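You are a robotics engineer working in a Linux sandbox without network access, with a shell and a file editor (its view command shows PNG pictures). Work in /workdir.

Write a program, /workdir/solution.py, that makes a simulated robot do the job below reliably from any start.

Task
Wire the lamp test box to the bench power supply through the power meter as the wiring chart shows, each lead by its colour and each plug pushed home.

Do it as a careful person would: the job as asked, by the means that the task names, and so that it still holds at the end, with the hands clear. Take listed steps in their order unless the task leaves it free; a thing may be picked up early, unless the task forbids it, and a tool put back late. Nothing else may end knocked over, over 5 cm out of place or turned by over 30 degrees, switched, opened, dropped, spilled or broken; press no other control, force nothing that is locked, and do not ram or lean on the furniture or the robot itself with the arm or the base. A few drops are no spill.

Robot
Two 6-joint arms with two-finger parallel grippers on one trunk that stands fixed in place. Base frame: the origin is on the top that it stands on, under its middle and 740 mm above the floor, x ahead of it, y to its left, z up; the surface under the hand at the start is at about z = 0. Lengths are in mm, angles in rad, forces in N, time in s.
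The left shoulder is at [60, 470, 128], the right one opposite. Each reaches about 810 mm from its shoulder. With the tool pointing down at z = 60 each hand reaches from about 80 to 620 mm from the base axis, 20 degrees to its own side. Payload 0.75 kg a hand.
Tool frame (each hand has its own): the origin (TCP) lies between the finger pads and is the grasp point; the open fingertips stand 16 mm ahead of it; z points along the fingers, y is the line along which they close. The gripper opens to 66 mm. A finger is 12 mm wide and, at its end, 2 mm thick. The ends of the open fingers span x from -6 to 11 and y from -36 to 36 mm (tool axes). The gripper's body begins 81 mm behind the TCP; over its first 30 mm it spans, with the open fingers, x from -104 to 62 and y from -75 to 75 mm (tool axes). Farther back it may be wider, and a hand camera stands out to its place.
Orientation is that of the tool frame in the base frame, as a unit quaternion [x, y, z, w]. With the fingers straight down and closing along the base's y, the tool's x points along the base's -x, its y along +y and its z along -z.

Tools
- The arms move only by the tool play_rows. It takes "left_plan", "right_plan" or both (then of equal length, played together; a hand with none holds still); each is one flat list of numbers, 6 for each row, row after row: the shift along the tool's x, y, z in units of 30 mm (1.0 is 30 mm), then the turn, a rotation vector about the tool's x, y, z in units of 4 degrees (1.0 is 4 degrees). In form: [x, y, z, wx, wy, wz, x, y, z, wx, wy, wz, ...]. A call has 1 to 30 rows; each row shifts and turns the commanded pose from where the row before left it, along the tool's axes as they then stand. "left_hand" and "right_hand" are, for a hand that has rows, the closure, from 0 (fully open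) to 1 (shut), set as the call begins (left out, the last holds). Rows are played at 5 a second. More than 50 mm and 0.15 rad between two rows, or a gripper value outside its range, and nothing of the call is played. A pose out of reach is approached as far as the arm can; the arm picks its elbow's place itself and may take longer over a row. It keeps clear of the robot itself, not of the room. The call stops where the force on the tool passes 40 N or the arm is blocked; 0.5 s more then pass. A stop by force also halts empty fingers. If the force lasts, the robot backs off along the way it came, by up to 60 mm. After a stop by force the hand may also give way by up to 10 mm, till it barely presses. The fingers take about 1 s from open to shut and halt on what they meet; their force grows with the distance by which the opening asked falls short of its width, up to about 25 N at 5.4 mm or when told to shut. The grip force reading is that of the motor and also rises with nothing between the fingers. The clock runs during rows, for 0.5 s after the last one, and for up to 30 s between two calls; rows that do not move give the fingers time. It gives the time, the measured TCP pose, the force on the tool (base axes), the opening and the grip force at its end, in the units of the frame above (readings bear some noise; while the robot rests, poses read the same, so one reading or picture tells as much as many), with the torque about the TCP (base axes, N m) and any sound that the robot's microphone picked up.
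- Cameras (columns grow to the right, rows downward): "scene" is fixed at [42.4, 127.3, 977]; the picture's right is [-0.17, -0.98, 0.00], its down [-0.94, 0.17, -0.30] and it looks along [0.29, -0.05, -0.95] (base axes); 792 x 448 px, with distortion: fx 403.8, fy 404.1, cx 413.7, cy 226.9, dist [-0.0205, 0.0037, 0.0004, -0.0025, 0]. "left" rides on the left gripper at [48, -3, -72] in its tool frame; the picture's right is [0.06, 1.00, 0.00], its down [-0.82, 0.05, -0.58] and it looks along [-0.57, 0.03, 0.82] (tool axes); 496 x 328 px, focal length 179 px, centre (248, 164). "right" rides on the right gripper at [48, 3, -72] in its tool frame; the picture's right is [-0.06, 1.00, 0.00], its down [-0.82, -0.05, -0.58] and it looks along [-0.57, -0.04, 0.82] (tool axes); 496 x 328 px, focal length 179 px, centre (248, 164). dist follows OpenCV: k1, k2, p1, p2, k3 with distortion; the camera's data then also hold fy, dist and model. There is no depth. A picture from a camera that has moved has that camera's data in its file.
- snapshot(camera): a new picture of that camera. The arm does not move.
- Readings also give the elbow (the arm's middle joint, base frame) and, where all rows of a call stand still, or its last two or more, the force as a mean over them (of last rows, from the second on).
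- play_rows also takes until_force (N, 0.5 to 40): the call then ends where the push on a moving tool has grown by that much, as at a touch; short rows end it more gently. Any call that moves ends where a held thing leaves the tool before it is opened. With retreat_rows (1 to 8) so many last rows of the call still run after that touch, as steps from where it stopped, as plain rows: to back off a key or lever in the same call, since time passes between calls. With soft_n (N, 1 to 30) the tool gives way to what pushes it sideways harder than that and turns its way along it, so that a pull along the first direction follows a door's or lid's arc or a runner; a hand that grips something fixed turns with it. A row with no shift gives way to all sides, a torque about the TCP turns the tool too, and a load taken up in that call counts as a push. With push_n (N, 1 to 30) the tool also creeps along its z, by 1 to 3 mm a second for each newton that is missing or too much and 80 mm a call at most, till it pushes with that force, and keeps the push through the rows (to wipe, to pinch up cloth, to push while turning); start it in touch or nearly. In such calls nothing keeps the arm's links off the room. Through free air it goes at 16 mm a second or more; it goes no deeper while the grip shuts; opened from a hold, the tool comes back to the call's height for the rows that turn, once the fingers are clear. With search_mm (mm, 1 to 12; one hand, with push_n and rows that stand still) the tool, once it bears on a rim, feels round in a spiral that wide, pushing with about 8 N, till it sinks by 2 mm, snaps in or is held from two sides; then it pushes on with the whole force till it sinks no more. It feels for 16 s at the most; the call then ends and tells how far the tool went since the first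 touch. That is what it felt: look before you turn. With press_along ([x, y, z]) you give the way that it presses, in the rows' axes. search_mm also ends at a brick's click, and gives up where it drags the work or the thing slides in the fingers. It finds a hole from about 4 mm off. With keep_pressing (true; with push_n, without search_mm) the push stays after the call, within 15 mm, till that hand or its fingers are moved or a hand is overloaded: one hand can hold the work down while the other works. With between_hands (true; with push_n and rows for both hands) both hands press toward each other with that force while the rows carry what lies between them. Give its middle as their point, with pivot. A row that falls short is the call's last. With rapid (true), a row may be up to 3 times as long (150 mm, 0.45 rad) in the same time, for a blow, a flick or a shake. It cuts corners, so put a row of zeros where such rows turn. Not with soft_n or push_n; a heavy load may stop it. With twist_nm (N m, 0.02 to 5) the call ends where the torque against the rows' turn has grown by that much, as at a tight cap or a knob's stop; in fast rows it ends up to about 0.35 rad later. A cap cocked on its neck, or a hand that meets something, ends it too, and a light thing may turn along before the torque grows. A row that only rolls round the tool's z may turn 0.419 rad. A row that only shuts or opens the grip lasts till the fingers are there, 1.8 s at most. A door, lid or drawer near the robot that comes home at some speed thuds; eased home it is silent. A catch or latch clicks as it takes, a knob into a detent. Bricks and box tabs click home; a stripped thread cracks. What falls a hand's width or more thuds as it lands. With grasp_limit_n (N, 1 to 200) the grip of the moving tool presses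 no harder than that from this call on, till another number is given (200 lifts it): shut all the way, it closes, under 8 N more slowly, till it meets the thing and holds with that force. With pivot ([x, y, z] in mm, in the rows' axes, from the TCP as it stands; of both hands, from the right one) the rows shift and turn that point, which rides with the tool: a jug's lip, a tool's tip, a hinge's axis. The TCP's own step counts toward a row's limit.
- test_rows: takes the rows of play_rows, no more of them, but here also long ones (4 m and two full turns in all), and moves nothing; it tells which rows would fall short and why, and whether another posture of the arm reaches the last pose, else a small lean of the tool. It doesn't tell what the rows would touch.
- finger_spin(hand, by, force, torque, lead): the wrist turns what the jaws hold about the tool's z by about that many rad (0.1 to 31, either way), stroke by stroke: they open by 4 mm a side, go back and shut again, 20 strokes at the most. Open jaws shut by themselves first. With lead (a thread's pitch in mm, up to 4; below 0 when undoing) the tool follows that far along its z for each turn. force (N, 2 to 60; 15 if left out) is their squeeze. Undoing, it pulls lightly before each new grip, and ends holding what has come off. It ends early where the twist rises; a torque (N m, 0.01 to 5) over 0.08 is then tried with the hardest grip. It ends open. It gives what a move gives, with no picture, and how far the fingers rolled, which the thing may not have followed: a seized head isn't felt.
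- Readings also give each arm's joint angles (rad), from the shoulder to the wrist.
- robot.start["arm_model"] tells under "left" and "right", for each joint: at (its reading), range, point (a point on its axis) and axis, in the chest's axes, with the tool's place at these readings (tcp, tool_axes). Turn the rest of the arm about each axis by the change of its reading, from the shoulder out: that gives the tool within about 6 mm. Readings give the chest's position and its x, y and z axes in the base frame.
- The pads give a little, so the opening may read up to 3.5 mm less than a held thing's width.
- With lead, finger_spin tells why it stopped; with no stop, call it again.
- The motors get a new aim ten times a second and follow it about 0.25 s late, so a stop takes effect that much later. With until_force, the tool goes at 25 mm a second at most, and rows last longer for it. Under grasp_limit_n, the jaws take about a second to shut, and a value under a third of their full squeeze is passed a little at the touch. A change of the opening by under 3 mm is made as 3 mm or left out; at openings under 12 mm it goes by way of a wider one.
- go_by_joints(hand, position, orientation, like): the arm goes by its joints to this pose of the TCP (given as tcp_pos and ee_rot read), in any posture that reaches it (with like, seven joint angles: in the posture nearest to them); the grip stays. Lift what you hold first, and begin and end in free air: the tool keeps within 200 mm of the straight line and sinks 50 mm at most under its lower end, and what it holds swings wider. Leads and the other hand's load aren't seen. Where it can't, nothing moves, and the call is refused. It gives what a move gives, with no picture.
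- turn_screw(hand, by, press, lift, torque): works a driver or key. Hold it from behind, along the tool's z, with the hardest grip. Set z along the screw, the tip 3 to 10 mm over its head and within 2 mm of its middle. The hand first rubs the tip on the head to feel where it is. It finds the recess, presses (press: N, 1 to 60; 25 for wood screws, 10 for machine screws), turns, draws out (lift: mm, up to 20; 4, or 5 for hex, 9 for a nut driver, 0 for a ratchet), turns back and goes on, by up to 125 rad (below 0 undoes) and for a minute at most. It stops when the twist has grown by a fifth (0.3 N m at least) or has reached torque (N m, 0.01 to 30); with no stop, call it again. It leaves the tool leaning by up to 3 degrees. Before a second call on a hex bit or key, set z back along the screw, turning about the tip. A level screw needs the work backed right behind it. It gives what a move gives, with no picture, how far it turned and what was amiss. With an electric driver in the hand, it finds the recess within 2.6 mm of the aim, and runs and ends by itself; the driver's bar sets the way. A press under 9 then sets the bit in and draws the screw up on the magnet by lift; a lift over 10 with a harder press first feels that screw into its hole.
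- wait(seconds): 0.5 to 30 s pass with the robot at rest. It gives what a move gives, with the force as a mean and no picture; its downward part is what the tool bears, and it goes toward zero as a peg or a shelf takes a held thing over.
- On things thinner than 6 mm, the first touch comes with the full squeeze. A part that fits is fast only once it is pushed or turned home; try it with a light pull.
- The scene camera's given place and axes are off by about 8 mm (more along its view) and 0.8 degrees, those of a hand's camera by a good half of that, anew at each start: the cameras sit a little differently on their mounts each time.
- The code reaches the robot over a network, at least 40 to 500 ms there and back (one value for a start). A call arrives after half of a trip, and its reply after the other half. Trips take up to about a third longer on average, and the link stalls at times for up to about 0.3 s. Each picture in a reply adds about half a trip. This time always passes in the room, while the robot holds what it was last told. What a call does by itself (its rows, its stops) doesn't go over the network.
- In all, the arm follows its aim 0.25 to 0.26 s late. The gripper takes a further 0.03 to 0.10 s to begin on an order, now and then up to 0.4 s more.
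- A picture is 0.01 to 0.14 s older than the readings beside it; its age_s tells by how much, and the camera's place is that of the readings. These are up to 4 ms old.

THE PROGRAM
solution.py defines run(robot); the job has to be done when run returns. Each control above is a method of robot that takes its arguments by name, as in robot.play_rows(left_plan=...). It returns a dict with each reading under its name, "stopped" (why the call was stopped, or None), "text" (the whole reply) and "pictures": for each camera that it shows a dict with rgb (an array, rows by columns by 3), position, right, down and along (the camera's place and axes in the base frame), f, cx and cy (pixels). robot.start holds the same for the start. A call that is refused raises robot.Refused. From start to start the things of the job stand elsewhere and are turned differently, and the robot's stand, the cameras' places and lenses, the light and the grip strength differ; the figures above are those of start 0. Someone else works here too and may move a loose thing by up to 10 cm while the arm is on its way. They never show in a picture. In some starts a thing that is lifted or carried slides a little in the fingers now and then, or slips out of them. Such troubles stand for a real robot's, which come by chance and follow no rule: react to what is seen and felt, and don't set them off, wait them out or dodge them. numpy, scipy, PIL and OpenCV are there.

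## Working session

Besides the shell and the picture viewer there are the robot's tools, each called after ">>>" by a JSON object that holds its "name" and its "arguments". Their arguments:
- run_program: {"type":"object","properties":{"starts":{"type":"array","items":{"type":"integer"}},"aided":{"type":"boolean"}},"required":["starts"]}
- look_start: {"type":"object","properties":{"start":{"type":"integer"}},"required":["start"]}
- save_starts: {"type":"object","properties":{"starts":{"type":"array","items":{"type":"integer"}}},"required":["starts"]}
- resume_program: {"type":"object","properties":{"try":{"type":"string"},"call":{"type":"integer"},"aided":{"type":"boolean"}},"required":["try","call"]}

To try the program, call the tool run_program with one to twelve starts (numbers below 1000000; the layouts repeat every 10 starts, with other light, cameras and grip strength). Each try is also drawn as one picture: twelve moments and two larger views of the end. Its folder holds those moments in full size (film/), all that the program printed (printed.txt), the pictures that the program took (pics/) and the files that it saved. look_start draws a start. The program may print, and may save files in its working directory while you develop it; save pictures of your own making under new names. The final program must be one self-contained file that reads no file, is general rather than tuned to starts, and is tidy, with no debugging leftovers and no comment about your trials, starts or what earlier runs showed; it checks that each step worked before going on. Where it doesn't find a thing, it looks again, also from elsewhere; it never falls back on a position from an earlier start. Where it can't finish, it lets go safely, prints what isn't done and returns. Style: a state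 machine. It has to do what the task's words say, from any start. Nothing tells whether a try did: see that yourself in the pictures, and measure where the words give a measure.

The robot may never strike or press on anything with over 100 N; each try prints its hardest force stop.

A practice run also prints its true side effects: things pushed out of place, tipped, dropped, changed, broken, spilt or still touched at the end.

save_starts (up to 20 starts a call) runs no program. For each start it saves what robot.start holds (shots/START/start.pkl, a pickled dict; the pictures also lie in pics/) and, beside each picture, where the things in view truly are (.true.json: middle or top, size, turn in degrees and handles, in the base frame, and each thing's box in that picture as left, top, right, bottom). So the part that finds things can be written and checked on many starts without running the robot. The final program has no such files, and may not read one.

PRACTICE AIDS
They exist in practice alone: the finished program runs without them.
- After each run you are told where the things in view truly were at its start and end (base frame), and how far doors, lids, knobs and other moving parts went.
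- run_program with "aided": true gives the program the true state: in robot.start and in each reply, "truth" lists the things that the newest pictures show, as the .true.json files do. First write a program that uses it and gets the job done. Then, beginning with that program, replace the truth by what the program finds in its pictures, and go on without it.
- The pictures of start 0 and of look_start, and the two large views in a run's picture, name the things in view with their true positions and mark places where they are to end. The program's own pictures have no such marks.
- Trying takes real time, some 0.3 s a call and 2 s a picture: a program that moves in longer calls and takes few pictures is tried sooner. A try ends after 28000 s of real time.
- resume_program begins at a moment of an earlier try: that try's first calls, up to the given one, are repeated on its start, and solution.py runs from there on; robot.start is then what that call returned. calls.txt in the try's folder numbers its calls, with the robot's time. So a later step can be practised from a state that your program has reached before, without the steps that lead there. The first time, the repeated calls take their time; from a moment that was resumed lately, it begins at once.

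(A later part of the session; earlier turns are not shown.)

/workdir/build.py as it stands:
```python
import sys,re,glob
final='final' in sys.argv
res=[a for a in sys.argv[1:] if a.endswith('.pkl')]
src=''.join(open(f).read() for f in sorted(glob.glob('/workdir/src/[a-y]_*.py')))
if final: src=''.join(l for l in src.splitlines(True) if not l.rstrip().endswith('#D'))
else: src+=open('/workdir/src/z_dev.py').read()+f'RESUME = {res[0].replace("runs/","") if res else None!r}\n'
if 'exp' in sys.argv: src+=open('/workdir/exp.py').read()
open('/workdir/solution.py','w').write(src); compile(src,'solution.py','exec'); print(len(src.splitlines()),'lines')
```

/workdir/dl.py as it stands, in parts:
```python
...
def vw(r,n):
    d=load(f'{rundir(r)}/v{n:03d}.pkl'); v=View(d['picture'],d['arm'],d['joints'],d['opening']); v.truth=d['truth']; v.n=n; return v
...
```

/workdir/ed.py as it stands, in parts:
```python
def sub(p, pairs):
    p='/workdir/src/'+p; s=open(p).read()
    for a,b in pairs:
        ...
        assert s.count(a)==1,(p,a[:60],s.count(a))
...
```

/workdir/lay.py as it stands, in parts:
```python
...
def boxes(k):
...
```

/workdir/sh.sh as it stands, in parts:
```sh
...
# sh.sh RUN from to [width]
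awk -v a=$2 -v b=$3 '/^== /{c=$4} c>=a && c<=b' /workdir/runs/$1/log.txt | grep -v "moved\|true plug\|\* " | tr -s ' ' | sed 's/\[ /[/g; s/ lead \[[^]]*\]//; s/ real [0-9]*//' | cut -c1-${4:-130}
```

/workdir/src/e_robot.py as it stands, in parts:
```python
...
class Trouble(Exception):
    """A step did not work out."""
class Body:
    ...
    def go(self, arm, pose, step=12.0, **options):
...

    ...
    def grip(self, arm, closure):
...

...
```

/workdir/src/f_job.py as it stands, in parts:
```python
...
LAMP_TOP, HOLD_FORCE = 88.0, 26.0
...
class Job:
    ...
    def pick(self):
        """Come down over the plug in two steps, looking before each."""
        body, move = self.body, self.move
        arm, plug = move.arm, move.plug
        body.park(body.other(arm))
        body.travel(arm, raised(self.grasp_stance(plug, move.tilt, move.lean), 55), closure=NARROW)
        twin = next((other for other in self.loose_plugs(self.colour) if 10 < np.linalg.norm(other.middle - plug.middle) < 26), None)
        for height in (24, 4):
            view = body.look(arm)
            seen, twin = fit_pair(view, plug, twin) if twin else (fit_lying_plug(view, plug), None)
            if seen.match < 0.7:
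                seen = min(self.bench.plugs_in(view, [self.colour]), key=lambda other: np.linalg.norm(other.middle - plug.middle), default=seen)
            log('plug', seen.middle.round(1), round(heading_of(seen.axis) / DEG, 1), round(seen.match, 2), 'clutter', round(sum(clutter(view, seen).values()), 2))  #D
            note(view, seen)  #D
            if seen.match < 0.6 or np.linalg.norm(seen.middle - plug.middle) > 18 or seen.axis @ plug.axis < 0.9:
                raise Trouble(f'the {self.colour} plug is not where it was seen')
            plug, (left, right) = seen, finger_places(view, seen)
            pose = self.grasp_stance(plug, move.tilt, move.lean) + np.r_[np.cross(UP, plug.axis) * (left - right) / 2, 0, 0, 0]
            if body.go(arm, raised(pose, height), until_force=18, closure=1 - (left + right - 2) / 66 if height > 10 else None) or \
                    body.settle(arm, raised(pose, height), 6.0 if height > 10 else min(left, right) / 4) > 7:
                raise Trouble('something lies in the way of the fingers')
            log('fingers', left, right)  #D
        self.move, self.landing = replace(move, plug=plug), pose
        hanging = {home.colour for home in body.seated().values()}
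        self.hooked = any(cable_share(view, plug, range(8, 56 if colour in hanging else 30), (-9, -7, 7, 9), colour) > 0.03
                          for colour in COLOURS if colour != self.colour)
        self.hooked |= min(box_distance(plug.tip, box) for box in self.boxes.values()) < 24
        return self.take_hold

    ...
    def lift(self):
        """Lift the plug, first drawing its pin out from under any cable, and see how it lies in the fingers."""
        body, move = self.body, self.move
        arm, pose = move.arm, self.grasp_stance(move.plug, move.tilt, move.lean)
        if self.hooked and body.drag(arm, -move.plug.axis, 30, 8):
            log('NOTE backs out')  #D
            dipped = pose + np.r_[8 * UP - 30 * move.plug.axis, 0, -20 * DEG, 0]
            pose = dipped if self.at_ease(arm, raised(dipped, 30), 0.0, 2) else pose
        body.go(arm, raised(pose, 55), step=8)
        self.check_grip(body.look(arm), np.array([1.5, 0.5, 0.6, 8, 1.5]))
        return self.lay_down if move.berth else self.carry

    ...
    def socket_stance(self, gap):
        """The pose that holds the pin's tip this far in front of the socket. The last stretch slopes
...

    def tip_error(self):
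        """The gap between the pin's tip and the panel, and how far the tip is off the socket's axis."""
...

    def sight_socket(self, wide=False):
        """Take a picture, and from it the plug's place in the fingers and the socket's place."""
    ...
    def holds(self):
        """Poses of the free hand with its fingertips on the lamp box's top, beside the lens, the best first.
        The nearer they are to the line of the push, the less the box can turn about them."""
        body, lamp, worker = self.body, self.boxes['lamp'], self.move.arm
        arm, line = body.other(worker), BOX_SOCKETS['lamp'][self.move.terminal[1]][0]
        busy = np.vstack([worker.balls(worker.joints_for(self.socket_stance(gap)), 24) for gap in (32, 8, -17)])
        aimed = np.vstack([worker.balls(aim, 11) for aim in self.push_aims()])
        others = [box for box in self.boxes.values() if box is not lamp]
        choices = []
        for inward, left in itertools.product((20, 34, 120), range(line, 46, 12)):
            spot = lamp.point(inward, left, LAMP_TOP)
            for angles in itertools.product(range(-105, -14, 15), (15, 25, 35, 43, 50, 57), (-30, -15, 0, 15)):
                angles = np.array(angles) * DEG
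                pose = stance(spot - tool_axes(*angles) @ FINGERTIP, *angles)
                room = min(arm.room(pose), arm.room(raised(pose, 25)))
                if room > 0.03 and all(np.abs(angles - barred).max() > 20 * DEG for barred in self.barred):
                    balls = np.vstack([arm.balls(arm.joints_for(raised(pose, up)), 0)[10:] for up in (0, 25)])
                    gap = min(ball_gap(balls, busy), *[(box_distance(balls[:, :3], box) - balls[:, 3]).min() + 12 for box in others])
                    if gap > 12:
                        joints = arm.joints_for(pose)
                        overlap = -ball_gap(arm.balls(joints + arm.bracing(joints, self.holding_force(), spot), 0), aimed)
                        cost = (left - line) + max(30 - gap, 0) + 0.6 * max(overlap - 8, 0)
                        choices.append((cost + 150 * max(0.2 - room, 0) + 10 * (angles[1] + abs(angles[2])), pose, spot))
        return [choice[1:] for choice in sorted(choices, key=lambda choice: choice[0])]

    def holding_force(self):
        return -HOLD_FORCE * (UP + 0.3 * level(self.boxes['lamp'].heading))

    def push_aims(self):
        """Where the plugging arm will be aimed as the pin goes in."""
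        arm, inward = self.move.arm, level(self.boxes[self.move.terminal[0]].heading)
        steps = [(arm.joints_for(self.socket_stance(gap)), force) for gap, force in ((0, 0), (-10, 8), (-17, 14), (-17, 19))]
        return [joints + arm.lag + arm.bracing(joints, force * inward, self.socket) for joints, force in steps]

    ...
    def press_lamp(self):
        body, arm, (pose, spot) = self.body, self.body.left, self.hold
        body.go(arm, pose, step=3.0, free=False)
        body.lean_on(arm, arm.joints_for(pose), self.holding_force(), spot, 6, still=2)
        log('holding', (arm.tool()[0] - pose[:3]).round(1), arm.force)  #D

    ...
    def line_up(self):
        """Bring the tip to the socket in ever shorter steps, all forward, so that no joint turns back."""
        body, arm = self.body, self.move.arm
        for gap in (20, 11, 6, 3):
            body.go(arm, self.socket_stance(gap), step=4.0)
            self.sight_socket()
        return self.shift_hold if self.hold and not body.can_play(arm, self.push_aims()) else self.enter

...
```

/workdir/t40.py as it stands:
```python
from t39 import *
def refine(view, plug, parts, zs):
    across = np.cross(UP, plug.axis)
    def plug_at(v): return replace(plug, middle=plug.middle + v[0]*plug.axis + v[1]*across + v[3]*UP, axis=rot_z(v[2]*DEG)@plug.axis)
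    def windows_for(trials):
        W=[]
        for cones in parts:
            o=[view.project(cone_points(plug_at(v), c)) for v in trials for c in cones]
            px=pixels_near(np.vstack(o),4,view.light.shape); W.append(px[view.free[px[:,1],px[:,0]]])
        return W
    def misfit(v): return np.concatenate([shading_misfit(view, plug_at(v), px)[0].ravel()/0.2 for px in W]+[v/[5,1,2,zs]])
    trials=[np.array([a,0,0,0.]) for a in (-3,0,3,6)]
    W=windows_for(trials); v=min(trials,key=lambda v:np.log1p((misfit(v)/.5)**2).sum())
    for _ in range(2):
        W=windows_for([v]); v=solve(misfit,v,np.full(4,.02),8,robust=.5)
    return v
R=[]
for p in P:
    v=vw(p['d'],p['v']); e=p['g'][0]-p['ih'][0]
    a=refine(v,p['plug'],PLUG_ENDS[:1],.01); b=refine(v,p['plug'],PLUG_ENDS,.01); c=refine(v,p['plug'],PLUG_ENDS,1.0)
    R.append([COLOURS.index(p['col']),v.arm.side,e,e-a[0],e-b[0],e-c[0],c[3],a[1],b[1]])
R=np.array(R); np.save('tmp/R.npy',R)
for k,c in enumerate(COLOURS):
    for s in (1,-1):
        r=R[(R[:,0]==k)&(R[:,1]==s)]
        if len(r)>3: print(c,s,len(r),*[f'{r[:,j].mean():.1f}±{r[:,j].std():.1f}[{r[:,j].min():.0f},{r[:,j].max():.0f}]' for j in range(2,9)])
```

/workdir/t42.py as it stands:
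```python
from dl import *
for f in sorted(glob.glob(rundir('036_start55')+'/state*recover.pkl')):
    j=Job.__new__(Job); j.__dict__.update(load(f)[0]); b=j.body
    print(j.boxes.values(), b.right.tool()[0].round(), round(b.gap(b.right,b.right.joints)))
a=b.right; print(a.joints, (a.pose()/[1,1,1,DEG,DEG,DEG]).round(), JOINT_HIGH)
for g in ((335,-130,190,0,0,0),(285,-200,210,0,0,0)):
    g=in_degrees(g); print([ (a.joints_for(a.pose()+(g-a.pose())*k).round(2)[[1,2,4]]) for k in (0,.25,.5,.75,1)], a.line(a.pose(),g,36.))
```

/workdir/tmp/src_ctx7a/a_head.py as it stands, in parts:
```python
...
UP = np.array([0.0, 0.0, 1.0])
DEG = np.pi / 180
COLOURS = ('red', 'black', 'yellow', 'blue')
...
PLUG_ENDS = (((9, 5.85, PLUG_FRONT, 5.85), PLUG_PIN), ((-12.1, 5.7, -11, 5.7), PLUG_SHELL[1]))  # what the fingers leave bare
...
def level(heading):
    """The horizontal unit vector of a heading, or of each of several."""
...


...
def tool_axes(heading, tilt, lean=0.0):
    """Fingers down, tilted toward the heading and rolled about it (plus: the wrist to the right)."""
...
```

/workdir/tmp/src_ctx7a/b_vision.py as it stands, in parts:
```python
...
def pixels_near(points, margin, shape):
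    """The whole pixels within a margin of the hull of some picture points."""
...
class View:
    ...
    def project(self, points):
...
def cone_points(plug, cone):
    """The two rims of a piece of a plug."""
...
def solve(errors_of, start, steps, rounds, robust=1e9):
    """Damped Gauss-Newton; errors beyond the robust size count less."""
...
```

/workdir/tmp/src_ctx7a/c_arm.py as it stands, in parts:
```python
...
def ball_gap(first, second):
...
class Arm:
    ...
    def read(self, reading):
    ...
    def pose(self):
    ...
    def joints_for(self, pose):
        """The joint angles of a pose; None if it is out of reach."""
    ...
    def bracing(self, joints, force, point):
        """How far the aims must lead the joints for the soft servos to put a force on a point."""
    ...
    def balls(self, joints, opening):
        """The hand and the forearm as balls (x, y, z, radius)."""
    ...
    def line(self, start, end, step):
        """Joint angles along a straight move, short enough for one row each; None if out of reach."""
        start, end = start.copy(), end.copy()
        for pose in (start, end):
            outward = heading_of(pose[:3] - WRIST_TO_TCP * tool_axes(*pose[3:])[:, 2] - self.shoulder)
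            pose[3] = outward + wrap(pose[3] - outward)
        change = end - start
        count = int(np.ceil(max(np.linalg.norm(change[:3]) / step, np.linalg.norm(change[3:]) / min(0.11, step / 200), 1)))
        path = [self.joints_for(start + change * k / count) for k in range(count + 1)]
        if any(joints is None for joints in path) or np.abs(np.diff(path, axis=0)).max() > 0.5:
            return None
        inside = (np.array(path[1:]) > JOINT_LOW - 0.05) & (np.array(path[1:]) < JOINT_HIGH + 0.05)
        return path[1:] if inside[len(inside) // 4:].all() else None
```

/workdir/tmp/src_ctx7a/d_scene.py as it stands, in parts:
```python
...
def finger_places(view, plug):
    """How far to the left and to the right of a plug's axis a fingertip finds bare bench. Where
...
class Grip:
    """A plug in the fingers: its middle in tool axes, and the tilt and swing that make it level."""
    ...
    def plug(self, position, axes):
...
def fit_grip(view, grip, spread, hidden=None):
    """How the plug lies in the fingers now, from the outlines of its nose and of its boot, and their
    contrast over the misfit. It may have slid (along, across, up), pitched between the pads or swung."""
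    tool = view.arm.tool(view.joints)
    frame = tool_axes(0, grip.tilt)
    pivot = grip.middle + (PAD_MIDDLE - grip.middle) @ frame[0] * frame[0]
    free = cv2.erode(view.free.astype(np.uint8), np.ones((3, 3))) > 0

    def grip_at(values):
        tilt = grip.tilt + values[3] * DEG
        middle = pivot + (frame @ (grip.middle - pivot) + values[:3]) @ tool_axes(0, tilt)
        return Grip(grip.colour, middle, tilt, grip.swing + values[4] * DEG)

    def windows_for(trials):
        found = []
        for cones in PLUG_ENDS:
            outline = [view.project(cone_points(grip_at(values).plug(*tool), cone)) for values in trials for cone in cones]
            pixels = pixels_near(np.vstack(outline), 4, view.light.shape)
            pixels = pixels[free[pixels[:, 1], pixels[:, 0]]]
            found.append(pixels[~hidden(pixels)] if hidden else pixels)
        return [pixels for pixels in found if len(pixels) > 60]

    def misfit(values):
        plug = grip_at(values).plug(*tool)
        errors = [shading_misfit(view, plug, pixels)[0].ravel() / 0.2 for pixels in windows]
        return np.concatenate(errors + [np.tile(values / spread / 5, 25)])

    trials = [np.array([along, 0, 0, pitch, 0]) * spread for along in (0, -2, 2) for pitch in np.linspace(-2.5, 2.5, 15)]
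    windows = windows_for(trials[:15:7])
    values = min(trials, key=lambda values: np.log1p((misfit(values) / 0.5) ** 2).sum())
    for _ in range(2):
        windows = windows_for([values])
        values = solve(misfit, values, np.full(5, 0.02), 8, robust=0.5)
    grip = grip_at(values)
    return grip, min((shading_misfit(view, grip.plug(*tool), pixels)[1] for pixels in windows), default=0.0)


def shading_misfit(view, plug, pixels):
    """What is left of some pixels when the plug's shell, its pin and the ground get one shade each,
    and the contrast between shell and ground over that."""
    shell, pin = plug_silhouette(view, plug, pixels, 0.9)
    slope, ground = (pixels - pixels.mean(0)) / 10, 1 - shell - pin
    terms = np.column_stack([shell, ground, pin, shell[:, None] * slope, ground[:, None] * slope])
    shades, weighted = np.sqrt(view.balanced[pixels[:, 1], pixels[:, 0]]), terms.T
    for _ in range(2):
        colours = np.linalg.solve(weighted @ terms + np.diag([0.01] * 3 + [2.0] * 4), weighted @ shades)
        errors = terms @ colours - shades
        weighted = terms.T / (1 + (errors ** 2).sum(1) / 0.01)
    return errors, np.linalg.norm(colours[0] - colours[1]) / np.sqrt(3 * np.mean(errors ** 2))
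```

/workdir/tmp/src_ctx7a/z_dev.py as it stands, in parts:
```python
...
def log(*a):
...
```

```bash
cd /workdir && cat > e1.py <<'EOF'
from ed import sub
sub('c_arm.py', [("np.abs(np.diff(path, axis=0)).max() > 0.5:", "np.abs(np.diff(path, axis=0)[:, [0, 3, 5]]).max() > 0.5:")])
sub('d_scene.py', [
(("    free = cv2.erode(view.free.astype(np.uint8), np.ones((3, 3))) > 0\n\n    def grip_at", "def shading_misfit"), '''
    def grip_at(values):
        tilt = grip.tilt + values[3] * DEG
        middle = pivot + (frame @ (grip.middle - pivot) + values[:3]) @ tool_axes(0, tilt)
        return Grip(grip.colour, middle, tilt, grip.swing + values[4] * DEG)

    trials = [np.array([along, 0, 0, pitch, 0]) * spread for along in (0, -2, 2) for pitch in np.linspace(-2.5, 2.5, 15)]
    values, quality = fit_ends(view, lambda values: grip_at(values).plug(*tool), spread, trials, trials[:15:7], hidden)
    return grip_at(values), quality


def fit_along(view, plug):
    """A lying plug, placed more exactly along its axis: shadows draw the fit of its silhouette off."""
    def plug_at(values):
        return replace(plug, middle=plug.middle + values[0] * plug.axis + values[1] * np.cross(UP, plug.axis) + values[2] * UP)

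    trials = [np.array([along, 0.0, 0.0]) for along in (-3, 0, 3, 6)]
    values, quality = fit_ends(view, plug_at, np.array([5.0, 1.0, 1.0]), trials, trials)
    return plug_at([np.clip(values[0], -3, 7), 0, 0]) if quality > 3 else plug


def fit_ends(view, plug_at, spread, trials, extremes, hidden=None):
    """The numbers for which a plug's nose and boot best fit a picture, and their contrast over the misfit.
    The search begins at the best of some trials, judged on the pixels that their extremes span."""
    free = cv2.erode(view.free.astype(np.uint8), np.ones((3, 3))) > 0

    def windows_for(cases):
        found = []
        for cones in PLUG_ENDS:
            outline = [view.project(cone_points(plug_at(values), cone)) for values in cases for cone in cones]
            pixels = pixels_near(np.vstack(outline), 4, view.light.shape)
            pixels = pixels[free[pixels[:, 1], pixels[:, 0]]]
            found.append(pixels[~hidden(pixels)] if hidden else pixels)
        return [pixels for pixels in found if len(pixels) > 60]

    def misfit(values):
        errors = [shading_misfit(view, plug_at(values), pixels)[0].ravel() / 0.2 for pixels in windows]
        return np.concatenate(errors + [np.tile(values / spread / 5, 25)])

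    windows = windows_for(extremes)
    values = min(trials, key=lambda values: np.log1p((misfit(values) / 0.5) ** 2).sum())
    for _ in range(2):
        windows = windows_for([values])
        values = solve(misfit, values, np.full(len(spread), 0.02), 8, robust=0.5)
    return values, min((shading_misfit(view, plug_at(values), pixels)[1] for pixels in windows), default=0.0)


'''),
('''    """How the plug lies in the fingers now, from the outlines of its nose and of its boot, and their
    contrast over the misfit. It may have slid (along, across, up), pitched between the pads or swung."""''',
'''    """How the plug lies in the fingers now, and how plainly that shows.
    It may have slid (along, across, up), pitched between the pads or swung."""'''),
])
sub('f_job.py', [
("            plug, (left, right) = seen, finger_places(view, seen)\n", "            plug = fit_along(view, seen)\n            log('along', round((plug.middle - seen.middle) @ seen.axis, 1))  #D\n            left, right = finger_places(view, plug)\n"),
("        return self.lay_down if move.berth else self.carry", """        if move.berth:
            return self.lay_down
        along, _, up = tool_axes(0, self.grip.tilt) @ self.grip.middle
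        if not (-2 < along < 15 and -19 < up < -6) and self.setbacks[self.colour] < 4:
            raise Trouble(f'the {self.colour} plug lies badly in the fingers')
        return self.carry"""),
("                        overlap = -ball_gap(arm.balls(joints + arm.bracing(joints, self.holding_force(), spot), 0), aimed)\n                        cost = (left - line) + max(30 - gap, 0) + 0.6 * max(overlap - 8, 0)\n",
 "                        overlap = -ball_gap(arm.balls(joints + arm.bracing(joints, self.holding_force(pose, spot), spot), 0), aimed)\n                        cost = (left - line) + max(30 - gap, 0) + 0.6 * max(overlap - 8, 0) + 8 * (not self.purchase(pose, spot))\n"),
(("    def holding_force(self):", "    def push_aims"), '''    def purchase(self, pose, spot):
        """Whether the holding fingers can pull as well as press: upright enough to stand on their
        pads, or behind the lens. Their backs are slippery."""
        lamp = self.boxes['lamp']
        return np.cos(pose[4]) * np.cos(pose[5]) > 0.72 or (spot - lamp.foot) @ level(lamp.heading) > 100

    def holding_force(self, pose, spot):
        return -HOLD_FORCE * (UP + 0.3 * self.purchase(pose, spot) * level(self.boxes['lamp'].heading))

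'''),
("arm.joints_for(pose), self.holding_force(), spot, 6, still=2)", "arm.joints_for(pose), self.holding_force(pose, spot), spot, 6, still=2)"),
("""            body.go(arm, self.socket_stance(gap), step=4.0)
            self.sight_socket()
""", """            stopped = body.go(arm, self.socket_stance(gap), step=4.0)
            if self.hold and (stopped or self.tip_error()[0] > gap + 5):
                return self.shift_hold
            self.sight_socket()
"""),
])
EOF
python e1.py && python - <<'EOF'
import re
s=open('/workdir/t40.py').read()
s=s[:s.index('def refine')]+'''R=[]
for p in P:
    v=vw(p['d'],p['v']); e=p['g'][0]-p['ih'][0]
    q=fit_along(v,p['plug']); a=(q.middle-p['plug'].middle)@q.axis
    R.append([COLOURS.index(p['col']),v.arm.side,e,e-a,a==0])
R=np.array(R)
for k,c in enumerate(COLOURS):
    r=R[(R[:,0]==k)]; print(c,len(r),*[f'{r[:,j].mean():.2f}±{r[:,j].std():.1f}[{r[:,j].min():.0f},{r[:,j].max():.0f}]' for j in range(2,5)])
'''
open('/workdir/t40.py','w').write(s)
EOF
python t40.py; python t42.py | tail -1 | cut -c1-200; grep -h "tip error" runs/036*/log.txt | wc -l; python - <<'EOF'
import glob,re,numpy as np
E=[]
for f in glob.glob('/workdir/runs/03[06]*/log.txt')+glob.glob('/workdir/runs/029*/log.txt'):
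    st=None
    for l in open(f):
        if l.startswith('== '): st=l.split()[1]; k=0
        if st=='line_up' and 'moved' in l and k<4:
            m=re.findall(r'\[[^]]*\]',l); E.append((np.linalg.norm([float(x) for x in m[2][1:-1].split()]),f[14:25])); k+=1
print(len(E),np.percentile([e[0] for e in E],[50,90,99]).round(1),[(round(a,1),b) for a,b in sorted(E)[-12:]])
EOF
```

```text
red 106 2.30±1.2[-1,8] 0.99±0.8[-1,4] 0.07±0.2[0,1]
black 101 3.11±2.1[-1,11] 1.50±1.4[-3,7] 0.06±0.2[0,1]
yellow 84 1.66±0.9[-1,4] -0.33±0.9[-3,2] 0.07±0.3[0,1]
blue 117 1.13±1.3[-5,5] 0.99±1.1[-5,5] 0.36±0.5[0,1]
[array([0.74, 0.24, 2.2 ]), array([0.38, 0.93, 1.85]), array([0.21, 1.24, 1.7 ]), array([0.08, 1.47, 1.6 ]), array([-0.03,  1.66,  1.51])] [array([1.05863043, 0.41861278, 0.85451039, 0.00140996, 1.888
445
1004 [1.2 2.4 5.9] [(np.float64(5.9), '036_start59'), (np.float64(5.9), '030_start47'), (np.float64(5.9), '030_start44'), (np.float64(7.0), '036_start62'), (np.float64(10.5), '036_start50'), (np.float64(10.5), '036_start50'), (np.float64(11.0), '036_start62'), (np.float64(11.2), '036_start62'), (np.float64(11.9), '036_start59'), (np.float64(19.5), '036_start59'), (np.float64(22.1), '036_start59'), (np.float64(23.1), '036_start59')]
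```

```bash
cd /workdir && awk '/^== /{c=$4} c>=412 && c<=445' runs/036_start50/log.txt | grep -v "true plug\|\* \|^grip\|^collar" | tr -s ' ' | sed 's/\[ /[/g; s/ real [0-9]*//; s/moved \[[^]]*\] //; s/ q \[.*//' | cut -c1-110 | sed -n 8,42p
```

```text
 . 417 r [370.6 37. 51.3] lead [-6 0 8 -7 -14 -3] F [-5.3 -11.5 -0.8] w 10.6
 miss [-2 1 -3 2 0 -5] [0.9 0.1 0.4]
 tip error [4.9 -0.2 -1.7]
 . 419 r [370.8 37.5 51.4] lead [-8 6 0 -8 -6 -4] F [-2.8 -6.8 1.1] w 10.6
 miss [3 -6 7 1 -5 1] [-1.7 0.7 0.9]
 tip error [4.6 -0.6 -2. ]
== enter call 420 t 636.1
 . 421 r [376.6 37.1 48.3] lead [-14 4 1 -5 -15 -2] F [-8.6 -12.7 1. ] w 10.6
 miss [5 1 -1 0 9 -1] [-3.3 0.1 -0.6]
 . 422 r [376.5 37.8 48.7] lead [-78 8 -9 -32 -24 -6] F [-18.58 -11.72 4.7 ] w 10.6
entered -1.2>-1.0 1.3
== back_off call 422 t 639.7
 . 423 r [376.7 38. 48.4] lead [-4 -1 7 -2 -8 -2] F [1.3 2.6 3.3] w 10.6
 . 424 r [346.9 34. 38.7] lead [3 -29 15 -4 -9 7] F [5.4 13.2 -1.2] w 10.6
 miss [-5 21 -1 -4 1 -5] [2.6 -3.2 -11.6]
wide 0.95 [0. 0. 0.]
 tip error [29.2 3.5 9. ]
== line_up call 425 t 643.1
 . 426 r [355.1 39.2 60.7] lead [-8 2 8 2 -14 -7] F [-5.4 -10.6 -1. ] w 10.6
 miss [5 -14 -6 -3 7 8] [-1.5 2.2 10.2]
 tip error [21.7 -1.8 -11.5]
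 . 428 r [367.1 36.2 50.2] lead [-5 6 -3 -1 -4 -6] F [-5. -10.3 -0.4] w 10.6
 miss [-4 -5 10 3 -10 -1] [1.2 -1. -0.6]
 tip error [9.7 0.6 -0.8]
 . 430 r [370.6 36.8 51.3] lead [-6 9 -7 0 -2 -9] F [-5.3 -11.1 -0.4] w 10.6
 miss [1 -2 4 -4 -2 3] [-0.2 -0. 0.3]
 tip error [6. 0.2 -1.9]
 . 432 r [372.7 37.3 50.8] lead [-7 9 -5 0 -4 -8] F [-6.5 -11.3 0.2] w 10.6
 miss [1 0 -2 3 3 0] [-0.9 0.3 0.5]
 tip error [3.8 -0.1 -0.7]
== enter call 433 t 649.8
 . 434 r [377. 37.8 49.1] lead [-12 9 -5 -5 -11 -5] F [-9.2 -16.4 1.5] w 10.6
 miss [5 0 1 4 7 -3] [-3.9 0.6 -0.5]
 . 435 r [377.4 37.8 49.2] lead [-75 3 1 -33 -38 -6] F [-21.82 -19.04 2.51] w 10.6
entered -0.5>-0.7 1.4
```

```bash
cd /workdir && python build.py && rm -rf tmp/src_ctx7b && cp -r src tmp/src_ctx7b
```

```text
2221 lines
```

>>> {"name": "run_program", "arguments": {"starts": [60,61,72,63,64,65,66,67,68,69]}}

```text
start 60: the program ran to its end; ended at 805 s after 421 calls; force stops 0; side effects: none; picture: runs/038_start60/film.png
truly, at the start (base frame, mm): red test lead middle [312.0, 253.0, 3.0]; red banana plug middle [315.0, 150.0, 6.0], turned 12.0 degrees; red banana plug middle [354.0, 159.0, 6.0], turned -165.0 degrees; black test lead middle [213.0, 285.0, 3.0]; black banana plug middle [201.0, 183.0, 6.0], turned -9.0 degrees; black banana plug middle [240.0, 186.0, 6.0], turned 2.0 degrees; yellow test lead middle [326.0, -42.0, 3.0]; yellow banana plug middle [297.0, 57.0, 6.0], turned 2.0 degrees; yellow banana plug middle [337.0, 60.0, 6.0], turned 4.0 degrees; blue test lead middle [194.0, -83.0, 3.0]; blue banana plug middle [189.0, 20.0, 6.0], turned 177.0 degrees; blue banana plug middle [229.0, 14.0, 6.0], turned 179.0 degrees; lamp test box middle [446.0, -70.0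, 48.0], turned -93.0 degrees; bench power supply middle [479.0, 270.0, 66.0], turned -90.0 degrees; power meter middle [485.0, 100.0, 51.0], turned -90.0 degrees
truly, at the end (base frame, mm): red test lead middle [305.0, 227.0, 19.0]; red banana plug middle [401.0, 164.0, 36.0], turned 89.0 degrees; red banana plug middle [400.0, 290.0, 36.0], turned -88.0 degrees; black test lead middle [305.0, 188.0, 20.0]; black banana plug middle [401.0, 126.0, 36.0], turned 90.0 degrees; black banana plug middle [401.0, 250.0, 36.0], turned 90.0 degrees; yellow test lead middle [288.0, 29.0, 20.0]; yellow banana plug middle [401.0, 74.0, 36.0], turned 91.0 degrees; yellow banana plug middle [363.0, -45.0, 36.0], turned -94.0 degrees; blue test lead middle [286.0, -12.0, 22.0]; blue banana plug middle [401.0, 36.0, 36.0], turned 91.0 degrees; blue banana plug middle [360.0, -85.0, 36.0], turned -98.0 degrees; blue workshop t-shirt middle [328.0, -492.0, 44.0], its own corners (two of the hem, then the upper outer ends) [[422.0, -484.0, 4.0], [318.0, -512.0, 2.0], [409.0, -364.0, 12.0], [397.0, -552.0, 1.0]], the middle of its top edge [218.0, -460.0, 4.0], 12% lying open; bench power supply middle [480.0, 270.0, 66.0], turned -90.0 degrees; power meter middle [486.0, 100.0, 51.0], turned -90.0 degrees; lamp test box middle [446.0, -70.0, 48.0], turned -93.0 degrees
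all eight plugs are home

start 61: the program ran to its end; ended at 635 s after 420 calls; force stops 0; side effects: none; picture: runs/038_start61/film.png
truly, at the start (base frame, mm): red test lead middle [323.0, 354.0, 3.0]; red banana plug middle [310.0, 251.0, 6.0], turned 3.0 degrees; red banana plug middle [350.0, 254.0, 6.0], turned -175.0 degrees; black test lead middle [244.0, 319.0, 3.0]; black banana plug middle [228.0, 217.0, 6.0], turned -10.0 degrees; black banana plug middle [268.0, 218.0, 6.0], turned 0.0 degrees; yellow test lead middle [334.0, -58.0, 3.0]; yellow banana plug middle [322.0, 44.0, 6.0], turned -8.0 degrees; yellow banana plug middle [362.0, 41.0, 6.0], turned -6.0 degrees; blue test lead middle [289.0, 62.0, 3.0]; blue banana plug middle [308.0, 163.0, 6.0], turned 165.0 degrees; blue banana plug middle [345.0, 149.0, 6.0], turned -84.0 degrees; bench power supply middle [479.0, 320.0, 66.0], turned -90.0 degrees; blue workshop t-shirt middle [328.0, -443.0, 44.0], its own corners (two of the hem, then the upper outer ends) [[422.0, -434.0, 4.0], [318.0, -462.0, 2.0], [409.0, -314.0, 12.0], [397.0, -502.0, 1.0]], the middle of its top edge [218.0, -410.0, 4.0], 12% lying open; power meter middle [485.0, 150.0, 51.0], turned -90.0 degrees
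truly, at the end (base frame, mm): red test lead middle [305.0, 277.0, 19.0]; red banana plug middle [401.0, 214.0, 36.0], turned 90.0 degrees; red banana plug middle [401.0, 340.0, 36.0], turned -89.0 degrees; black test lead middle [305.0, 238.0, 21.0]; black banana plug middle [401.0, 176.0, 36.0], turned 89.0 degrees; black banana plug middle [401.0, 300.0, 36.0], turned -92.0 degrees; yellow test lead middle [300.0, 70.0, 20.0]; yellow banana plug middle [401.0, 124.0, 36.0], turned -96.0 degrees; yellow banana plug middle [391.0, 4.0, 36.0], turned -92.0 degrees; blue test lead middle [299.0, 28.0, 21.0]; blue banana plug middle [401.0, 86.0, 36.0], turned 91.0 degrees; blue banana plug middle [390.0, -35.0, 36.0], turned -96.0 degrees; blue workshop t-shirt middle [328.0, -443.0, 44.0], its own corners (two of the hem, then the upper outer ends) [[422.0, -434.0, 4.0], [318.0, -462.0, 2.0], [409.0, -314.0, 12.0], [397.0, -502.0, 1.0]], the middle of its top edge [218.0, -410.0, 4.0], 12% lying open; bench power supply middle [480.0, 320.0, 66.0], turned -90.0 degrees; power meter middle [486.0, 150.0, 51.0], turned -90.0 degrees
all eight plugs are home

start 72: the program ran to its end; ended at 581 s after 380 calls; force stops 0; side effects: none; picture: runs/038_start72/film.png
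truly, at the start (base frame, mm): red test lead middle [387.0, 300.0, 3.0]; red banana plug middle [320.0, 222.0, 6.0], turned -30.0 degrees; red banana plug middle [355.0, 202.0, 6.0], turned 152.0 degrees; black test lead middle [235.0, 168.0, 3.0]; black banana plug middle [204.0, 70.0, 6.0], turned -19.0 degrees; black banana plug middle [244.0, 66.0, 6.0], turned -9.0 degrees; yellow test lead middle [344.0, -110.0, 3.0]; yellow banana plug middle [319.0, -10.0, 6.0], turned -1.0 degrees; yellow banana plug middle [359.0, -8.0, 6.0], turned 2.0 degrees; blue test lead middle [244.0, -212.0, 3.0]; blue banana plug middle [223.0, -111.0, 6.0], turned -174.0 degrees; blue banana plug middle [263.0, -111.0, 6.0], turned -172.0 degrees; lamp test box middle [476.0, -125.0, 48.0], turned -93.0 degrees; bench power supply middle [479.0, 220.0, 66.0], turned -90.0 degrees; power meter middle [485.0, 50.0, 51.0], turned -90.0 degrees
truly, at the end (base frame, mm): red test lead middle [304.0, 175.0, 19.0]; red banana plug middle [401.0, 114.0, 36.0], turned 88.0 degrees; red banana plug middle [400.0, 238.0, 36.0], turned -88.0 degrees; black test lead middle [304.0, 137.0, 20.0]; black banana plug middle [401.0, 76.0, 36.0], turned 90.0 degrees; black banana plug middle [399.0, 198.0, 36.0], turned 87.0 degrees; yellow test lead middle [301.0, -33.0, 22.0]; yellow banana plug middle [401.0, 24.0, 36.0], turned -90.0 degrees; yellow banana plug middle [392.0, -101.0, 36.0], turned -93.0 degrees; blue test lead middle [300.0, -73.0, 19.0]; blue banana plug middle [401.0, -14.0, 36.0], turned 94.0 degrees; blue workshop t-shirt middle [328.0, -542.0, 44.0], its own corners (two of the hem, then the upper outer ends) [[422.0, -534.0, 4.0], [318.0, -562.0, 2.0], [409.0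, -414.0, 12.0], [397.0, -602.0, 1.0]], the middle of its top edge [218.0, -510.0, 4.0], 12% lying open; bench power supply middle [479.0, 219.0, 66.0], turned -89.0 degrees; lamp test box middle [476.0, -125.0, 48.0], turned -93.0 degrees; power meter middle [486.0, 50.0, 51.0], turned -90.0 degrees
all eight plugs are home

start 63: the program ran to its end; ended at 654 s after 420 calls; force stops 0; side effects: none; picture: runs/038_start63/film.png
truly, at the start (base frame, mm): red test lead middle [332.0, 402.0, 3.0]; red banana plug middle [299.0, 304.0, 6.0], turned -8.0 degrees; red banana plug middle [339.0, 299.0, 6.0], turned 174.0 degrees; black test lead middle [263.0, 289.0, 3.0]; black banana plug middle [235.0, 189.0, 6.0], turned -14.0 degrees; black banana plug middle [275.0, 186.0, 6.0], turned -7.0 degrees; yellow test lead middle [278.0, -22.0, 3.0]; yellow banana plug middle [299.0, 79.0, 6.0], turned -24.0 degrees; yellow banana plug middle [336.0, 63.0, 6.0], turned -24.0 degrees; blue test lead middle [334.0, 104.0, 7.0]; blue banana plug middle [310.0, 204.0, 6.0], turned -1.0 degrees; blue banana plug middle [350.0, 204.0, 6.0], turned 0.0 degrees; blue workshop t-shirt middle [328.0, -443.0, 44.0], its own corners (two of the hem, then the upper outer ends) [[422.0, -434.0, 4.0], [318.0, -462.0, 2.0], [409.0, -314.0, 12.0], [397.0, -502.0, 1.0]], the middle of its top edge [218.0, -410.0, 4.0], 12% lying open; bench power supply middle [479.0, 320.0, 66.0], turned -90.0 degrees; power meter middle [485.0, 150.0, 51.0], turned -90.0 degrees
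truly, at the end (base frame, mm): red test lead middle [305.0, 277.0, 19.0]; red banana plug middle [401.0, 214.0, 36.0], turned 89.0 degrees; red banana plug middle [401.0, 340.0, 36.0], turned -89.0 degrees; black test lead middle [305.0, 238.0, 20.0]; black banana plug middle [401.0, 176.0, 36.0], turned 87.0 degrees; black banana plug middle [401.0, 300.0, 36.0], turned 91.0 degrees; yellow test lead middle [304.0, 63.0, 19.0]; yellow banana plug middle [401.0, 124.0, 36.0], turned 92.0 degrees; yellow banana plug middle [400.0, 5.0, 36.0], turned -91.0 degrees; blue test lead middle [304.0, 23.0, 21.0]; blue banana plug middle [401.0, 86.0, 36.0], turned 91.0 degrees; blue banana plug middle [400.0, -35.0, 36.0], turned -94.0 degrees; blue workshop t-shirt middle [328.0, -443.0, 44.0], its own corners (two of the hem, then the upper outer ends) [[422.0, -434.0, 4.0], [318.0, -462.0, 2.0], [409.0, -314.0, 12.0], [397.0, -502.0, 1.0]], the middle of its top edge [218.0, -410.0, 4.0], 12% lying open; bench power supply middle [480.0, 320.0, 66.0], turned -90.0 degrees; power meter middle [486.0, 150.0, 51.0], turned -90.0 degrees
all eight plugs are home

start 64: the program ran to its end; ended at 655 s after 387 calls; force stops 0; side effects: none; picture: runs/038_start64/film.png
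truly, at the start (base frame, mm): red test lead middle [248.0, 286.0, 3.0]; red banana plug middle [279.0, 188.0, 6.0], turned 28.0 degrees; red banana plug middle [314.0, 207.0, 6.0], turned -150.0 degrees; black test lead middle [202.0, 178.0, 3.0]; black banana plug middle [228.0, 78.0, 6.0], turned 13.0 degrees; black banana plug middle [264.0, 96.0, 6.0], turned 23.0 degrees; yellow test lead middle [370.0, -118.0, 3.0]; yellow banana plug middle [302.0, -40.0, 6.0], turned 29.0 degrees; yellow banana plug middle [336.0, -20.0, 6.0], turned 30.0 degrees; blue test lead middle [247.0, -149.0, 3.0]; blue banana plug middle [189.0, -64.0, 6.0], turned -152.0 degrees; blue banana plug middle [226.0, -48.0, 6.0], turned -149.0 degrees; lamp test box middle [485.0, -115.0, 48.0], turned -90.0 degrees; bench power supply middle [468.0, 227.0, 66.0], turned -91.0 degrees; power meter middle [485.0, 50.0, 51.0], turned -90.0 degrees
truly, at the end (base frame, mm): red test lead middle [305.0, 181.0, 19.0]; red banana plug middle [401.0, 114.0, 36.0], turned 88.0 degrees; red banana plug middle [399.0, 246.0, 36.0], turned 88.0 degrees; black test lead middle [306.0, 142.0, 20.0]; black banana plug middle [401.0, 76.0, 36.0], turned 86.0 degrees; black banana plug middle [400.0, 207.0, 36.0], turned 89.0 degrees; yellow test lead middle [312.0, -45.0, 16.0]; yellow banana plug middle [401.0, 24.0, 36.0], turned -92.0 degrees; yellow banana plug middle [400.0, -93.0, 36.0], turned -91.0 degrees; blue test lead middle [303.0, -73.0, 22.0]; blue banana plug middle [401.0, -14.0, 36.0], turned 93.0 degrees; blue banana plug middle [399.0, -133.0, 36.0], turned -96.0 degrees; blue workshop t-shirt middle [328.0, -543.0, 44.0], its own corners (two of the hem, then the upper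 outer ends) [[422.0, -534.0, 4.0], [318.0, -562.0, 2.0], [409.0, -414.0, 12.0], [397.0, -602.0, 1.0]], the middle of its top edge [218.0, -510.0, 4.0], 12% lying open; bench power supply middle [480.0, 226.0, 66.0], turned -90.0 degrees; lamp test box middle [484.0, -114.0, 48.0], turned -91.0 degrees; power meter middle [486.0, 50.0, 51.0], turned -90.0 degrees
all eight plugs are home

start 65: the program ran to its end; ended at 740 s after 441 calls; force stops 0; side effects: none; picture: runs/038_start65/film.png
truly, at the start (base frame, mm): red test lead middle [346.0, 239.0, 3.0]; red banana plug middle [331.0, 137.0, 6.0], turned 2.0 degrees; red banana plug middle [371.0, 139.0, 6.0], turned -175.0 degrees; black test lead middle [293.0, 313.0, 3.0]; black banana plug middle [220.0, 240.0, 6.0], turned -47.0 degrees; black banana plug middle [253.0, 218.0, 6.0], turned -37.0 degrees; yellow test lead middle [317.0, -96.0, 3.0]; yellow banana plug middle [323.0, 8.0, 6.0], turned -18.0 degrees; yellow banana plug middle [362.0, -2.0, 6.0], turned -16.0 degrees; blue test lead middle [178.0, -20.0, 3.0]; blue banana plug middle [158.0, 81.0, 6.0], turned -175.0 degrees; blue banana plug middle [198.0, 81.0, 6.0], turned -172.0 degrees; bench power supply middle [442.0, 273.0, 66.0], turned -90.0 degrees; blue workshop t-shirt middle [328.0, -493.0, 44.0], its own corners (two of the hem, then the upper outer ends) [[422.0, -484.0, 4.0], [318.0, -512.0, 2.0], [409.0, -364.0, 12.0], [397.0, -552.0, 1.0]], the middle of its top edge [218.0, -460.0, 4.0], 12% lying open; power meter middle [485.0, 100.0, 51.0], turned -90.0 degrees; lamp test box middle [485.0, -65.0, 48.0], turned -90.0 degrees
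truly, at the end (base frame, mm): red test lead middle [306.0, 229.0, 19.0]; red banana plug middle [401.0, 164.0, 36.0], turned 89.0 degrees; red banana plug middle [401.0, 295.0, 36.0], turned -89.0 degrees; black test lead middle [305.0, 190.0, 21.0]; black banana plug middle [401.0, 126.0, 36.0], turned 91.0 degrees; black banana plug middle [401.0, 255.0, 36.0], turned -90.0 degrees; yellow test lead middle [304.0, 16.0, 20.0]; yellow banana plug middle [401.0, 74.0, 36.0], turned 92.0 degrees; yellow banana plug middle [400.0, -45.0, 36.0], turned -90.0 degrees; blue test lead middle [324.0, -13.0, 23.0]; blue banana plug middle [401.0, 36.0, 36.0], turned -92.0 degrees; blue banana plug middle [400.0, -85.0, 36.0], turned -90.0 degrees; blue workshop t-shirt middle [328.0, -493.0, 44.0], its own corners (two of the hem, then the upper outer ends) [[422.0, -484.0, 4.0], [318.0, -512.0, 2.0], [409.0, -364.0, 12.0], [397.0, -552.0, 1.0]], the middle of its top edge [218.0, -460.0, 4.0], 12% lying open; bench power supply middle [480.0, 275.0, 66.0], turned -90.0 degrees; power meter middle [486.0, 100.0, 51.0], turned -90.0 degrees; lamp test box middle [485.0, -65.0, 48.0], turned -90.0 degrees
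all eight plugs are home

start 66: the program ran to its end; ended at 810 s after 428 calls; force stops 0; side effects: none; picture: runs/038_start66/film.png
truly, at the start (base frame, mm): red test lead middle [267.0, 379.0, 3.0]; red banana plug middle [309.0, 285.0, 6.0], turned 35.0 degrees; red banana plug middle [342.0, 309.0, 6.0], turned -143.0 degrees; black test lead middle [215.0, 301.0, 3.0]; black banana plug middle [182.0, 203.0, 6.0], turned -21.0 degrees; black banana plug middle [221.0, 198.0, 6.0], turned -10.0 degrees; yellow test lead middle [320.0, 85.0, 3.0]; yellow banana plug middle [316.0, 188.0, 6.0], turned -20.0 degrees; yellow banana plug middle [355.0, 182.0, 6.0], turned -10.0 degrees; blue test lead middle [288.0, -3.0, 4.0]; blue banana plug middle [273.0, 101.0, 6.0], turned 178.0 degrees; blue banana plug middle [315.0, 94.0, 6.0], turned 167.0 degrees; blue workshop t-shirt middle [328.0, -443.0, 44.0], its own corners (two of the hem, then the upper outer ends) [[422.0, -434.0, 4.0], [318.0, -462.0, 2.0], [409.0, -314.0, 12.0], [397.0, -502.0, 1.0]], the middle of its top edge [218.0, -410.0, 4.0], 12% lying open; bench power supply middle [479.0, 320.0, 66.0], turned -90.0 degrees; power meter middle [485.0, 150.0, 51.0], turned -90.0 degrees
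truly, at the end (base frame, mm): red test lead middle [305.0, 276.0, 20.0]; red banana plug middle [401.0, 214.0, 36.0], turned 89.0 degrees; red banana plug middle [400.0, 338.0, 36.0], turned 90.0 degrees; black test lead middle [305.0, 237.0, 20.0]; black banana plug middle [401.0, 176.0, 36.0], turned 86.0 degrees; black banana plug middle [400.0, 298.0, 36.0], turned -87.0 degrees; yellow test lead middle [304.0, 66.0, 20.0]; yellow banana plug middle [401.0, 124.0, 36.0], turned 91.0 degrees; yellow banana plug middle [400.0, 5.0, 36.0], turned -91.0 degrees; blue test lead middle [323.0, 35.0, 22.0]; blue banana plug middle [401.0, 86.0, 36.0], turned 88.0 degrees; blue banana plug middle [400.0, -35.0, 36.0], turned -93.0 degrees; blue workshop t-shirt middle [328.0, -443.0, 44.0], its own corners (two of the hem, then the upper outer ends) [[422.0, -434.0, 4.0], [318.0, -462.0, 2.0], [409.0, -314.0, 12.0], [397.0, -502.0, 1.0]], the middle of its top edge [218.0, -410.0, 4.0], 12% lying open; bench power supply middle [480.0, 319.0, 66.0], turned -89.0 degrees; power meter middle [486.0, 150.0, 51.0], turned -90.0 degrees
all eight plugs are home

start 67: the program ran to its end; ended at 734 s after 409 calls; force stops 0; side effects: none; picture: runs/038_start67/film.png
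truly, at the start (base frame, mm): red test lead middle [346.0, 377.0, 3.0]; red banana plug middle [312.0, 280.0, 6.0], turned -9.0 degrees; red banana plug middle [351.0, 274.0, 6.0], turned 173.0 degrees; black test lead middle [261.0, 243.0, 3.0]; black banana plug middle [194.0, 165.0, 6.0], turned -39.0 degrees; black banana plug middle [228.0, 145.0, 6.0], turned -32.0 degrees; yellow test lead middle [319.0, 26.0, 3.0]; yellow banana plug middle [331.0, 129.0, 6.0], turned -21.0 degrees; yellow banana plug middle [369.0, 116.0, 6.0], turned -19.0 degrees; blue test lead middle [205.0, -100.0, 3.0]; blue banana plug middle [195.0, 3.0, 6.0], turned 179.0 degrees; blue banana plug middle [235.0, -1.0, 6.0], turned -178.0 degrees; lamp test box middle [485.0, -65.0, 48.0], turned -90.0 degrees; power meter middle [485.0, 100.0, 51.0], turned -90.0 degrees; bench power supply middle [479.0, 270.0, 66.0], turned -90.0 degrees
truly, at the end (base frame, mm): red test lead middle [303.0, 222.0, 19.0]; red banana plug middle [401.0, 164.0, 36.0], turned 84.0 degrees; red banana plug middle [397.0, 286.0, 36.0], turned -87.0 degrees; black test lead middle [303.0, 178.0, 22.0]; black banana plug middle [401.0, 126.0, 36.0], turned -87.0 degrees; black banana plug middle [398.0, 246.0, 36.0], turned -84.0 degrees; yellow test lead middle [304.0, 15.0, 21.0]; yellow banana plug middle [401.0, 74.0, 36.0], turned -91.0 degrees; yellow banana plug middle [400.0, -45.0, 36.0], turned -90.0 degrees; blue test lead middle [305.0, -24.0, 20.0]; blue banana plug middle [401.0, 36.0, 36.0], turned 92.0 degrees; blue banana plug middle [400.0, -85.0, 36.0], turned -91.0 degrees; blue workshop t-shirt middle [328.0, -492.0, 44.0], its own corners (two of the hem, then the upper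 outer ends) [[422.0, -484.0, 4.0], [318.0, -512.0, 2.0], [409.0, -364.0, 12.0], [397.0, -552.0, 1.0]], the middle of its top edge [218.0, -460.0, 4.0], 12% lying open; bench power supply middle [477.0, 268.0, 66.0], turned -88.0 degrees; power meter middle [486.0, 100.0, 51.0], turned -90.0 degrees; lamp test box middle [485.0, -65.0, 48.0], turned -90.0 degrees
the black plug has come out of the meter
all eight plugs are home

start 68: the program ran to its end; ended at 574 s after 349 calls; force stops 0; side effects: none; picture: runs/038_start68/film.png
truly, at the start (base frame, mm): red test lead middle [283.0, 332.0, 3.0]; red banana plug middle [290.0, 227.0, 6.0], turned 20.0 degrees; red banana plug middle [328.0, 242.0, 6.0], turned -158.0 degrees; black test lead middle [237.0, 429.0, 3.0]; black banana plug middle [210.0, 330.0, 6.0], turned -17.0 degrees; black banana plug middle [250.0, 327.0, 6.0], turned -5.0 degrees; yellow test lead middle [269.0, -81.0, 3.0]; yellow banana plug middle [306.0, 15.0, 6.0], turned -36.0 degrees; yellow banana plug middle [340.0, -6.0, 6.0], turned -33.0 degrees; blue test lead middle [168.0, -48.0, 3.0]; blue banana plug middle [175.0, 55.0, 6.0], turned 171.0 degrees; blue banana plug middle [214.0, 45.0, 6.0], turned 173.0 degrees; bench power supply middle [479.0, 320.0, 66.0], turned -90.0 degrees; blue workshop t-shirt middle [328.0, -443.0, 44.0], its own corners (two of the hem, then the upper outer ends) [[422.0, -434.0, 4.0], [318.0, -462.0, 2.0], [409.0, -314.0, 12.0], [397.0, -502.0, 1.0]], the middle of its top edge [218.0, -410.0, 4.0], 12% lying open; power meter middle [485.0, 150.0, 51.0], turned -90.0 degrees
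truly, at the end (base frame, mm): red test lead middle [305.0, 281.0, 20.0]; red banana plug middle [401.0, 214.0, 36.0], turned 88.0 degrees; red banana plug middle [400.0, 338.0, 36.0], turned -86.0 degrees; black test lead middle [305.0, 238.0, 20.0]; black banana plug middle [401.0, 176.0, 36.0], turned 88.0 degrees; black banana plug middle [400.0, 298.0, 36.0], turned 92.0 degrees; yellow test lead middle [305.0, 64.0, 20.0]; yellow banana plug middle [401.0, 124.0, 36.0], turned 93.0 degrees; yellow banana plug middle [400.0, -1.0, 36.0], turned -92.0 degrees; blue test lead middle [324.0, 34.0, 23.0]; blue banana plug middle [401.0, 86.0, 36.0], turned -93.0 degrees; blue banana plug middle [399.0, -41.0, 36.0], turned -93.0 degrees; blue workshop t-shirt middle [328.0, -443.0, 44.0], its own corners (two of the hem, then the upper outer ends) [[422.0, -434.0, 4.0], [318.0, -462.0, 2.0], [409.0, -314.0, 12.0], [397.0, -502.0, 1.0]], the middle of its top edge [218.0, -410.0, 4.0], 12% lying open; bench power supply middle [480.0, 319.0, 66.0], turned -89.0 degrees; power meter middle [486.0, 150.0, 51.0], turned -90.0 degrees
all eight plugs are home

start 69: the program ran to its end; ended at 807 s after 505 calls; force stops 0; side effects: none; picture: runs/038_start69/film.png
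truly, at the start (base frame, mm): red test lead middle [351.0, 172.0, 3.0]; red banana plug middle [302.0, 81.0, 6.0], turned -18.0 degrees; red banana plug middle [341.0, 70.0, 6.0], turned 165.0 degrees; black test lead middle [328.0, 293.0, 3.0]; black banana plug middle [307.0, 192.0, 6.0], turned -11.0 degrees; black banana plug middle [346.0, 191.0, 6.0], turned -4.0 degrees; yellow test lead middle [336.0, -115.0, 3.0]; yellow banana plug middle [315.0, -14.0, 6.0], turned 0.0 degrees; yellow banana plug middle [355.0, -14.0, 6.0], turned 0.0 degrees; blue test lead middle [245.0, -97.0, 3.0]; blue banana plug middle [196.0, -6.0, 6.0], turned -157.0 degrees; blue banana plug middle [234.0, 6.0, 6.0], turned -155.0 degrees; lamp test box middle [443.0, -154.0, 48.0], turned -117.0 degrees; bench power supply middle [466.0, 231.0, 66.0], turned -84.0 degrees; power meter middle [485.0, 50.0, 51.0], turned -90.0 degrees
truly, at the end (base frame, mm): red test lead middle [336.0, 184.0, 25.0]; red banana plug middle [401.0, 114.0, 36.0], turned 94.0 degrees; red banana plug middle [400.0, 260.0, 36.0], turned -89.0 degrees; black test lead middle [321.0, 150.0, 25.0]; black banana plug middle [400.0, 220.0, 36.0], turned 90.0 degrees; black banana plug middle [401.0, 76.0, 36.0], turned 89.0 degrees; yellow test lead middle [299.0, -25.0, 18.0]; yellow banana plug middle [401.0, 24.0, 36.0], turned -91.0 degrees; blue test lead middle [288.0, -40.0, 21.0]; blue banana plug middle [401.0, -14.0, 36.0], turned 93.0 degrees; blue workshop t-shirt middle [328.0, -543.0, 44.0], its own corners (two of the hem, then the upper outer ends) [[422.0, -534.0, 4.0], [318.0, -562.0, 2.0], [409.0, -414.0, 12.0], [397.0, -602.0, 1.0]], the middle of its top edge [218.0, -510.0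, 4.0], 12% lying open; bench power supply middle [480.0, 241.0, 66.0], turned -90.0 degrees; lamp test box middle [442.0, -149.0, 48.0], turned -121.0 degrees; power meter middle [486.0, 50.0, 51.0], turned -90.0 degrees
lift: the black plug lies badly in the fingers
all eight plugs are home
```

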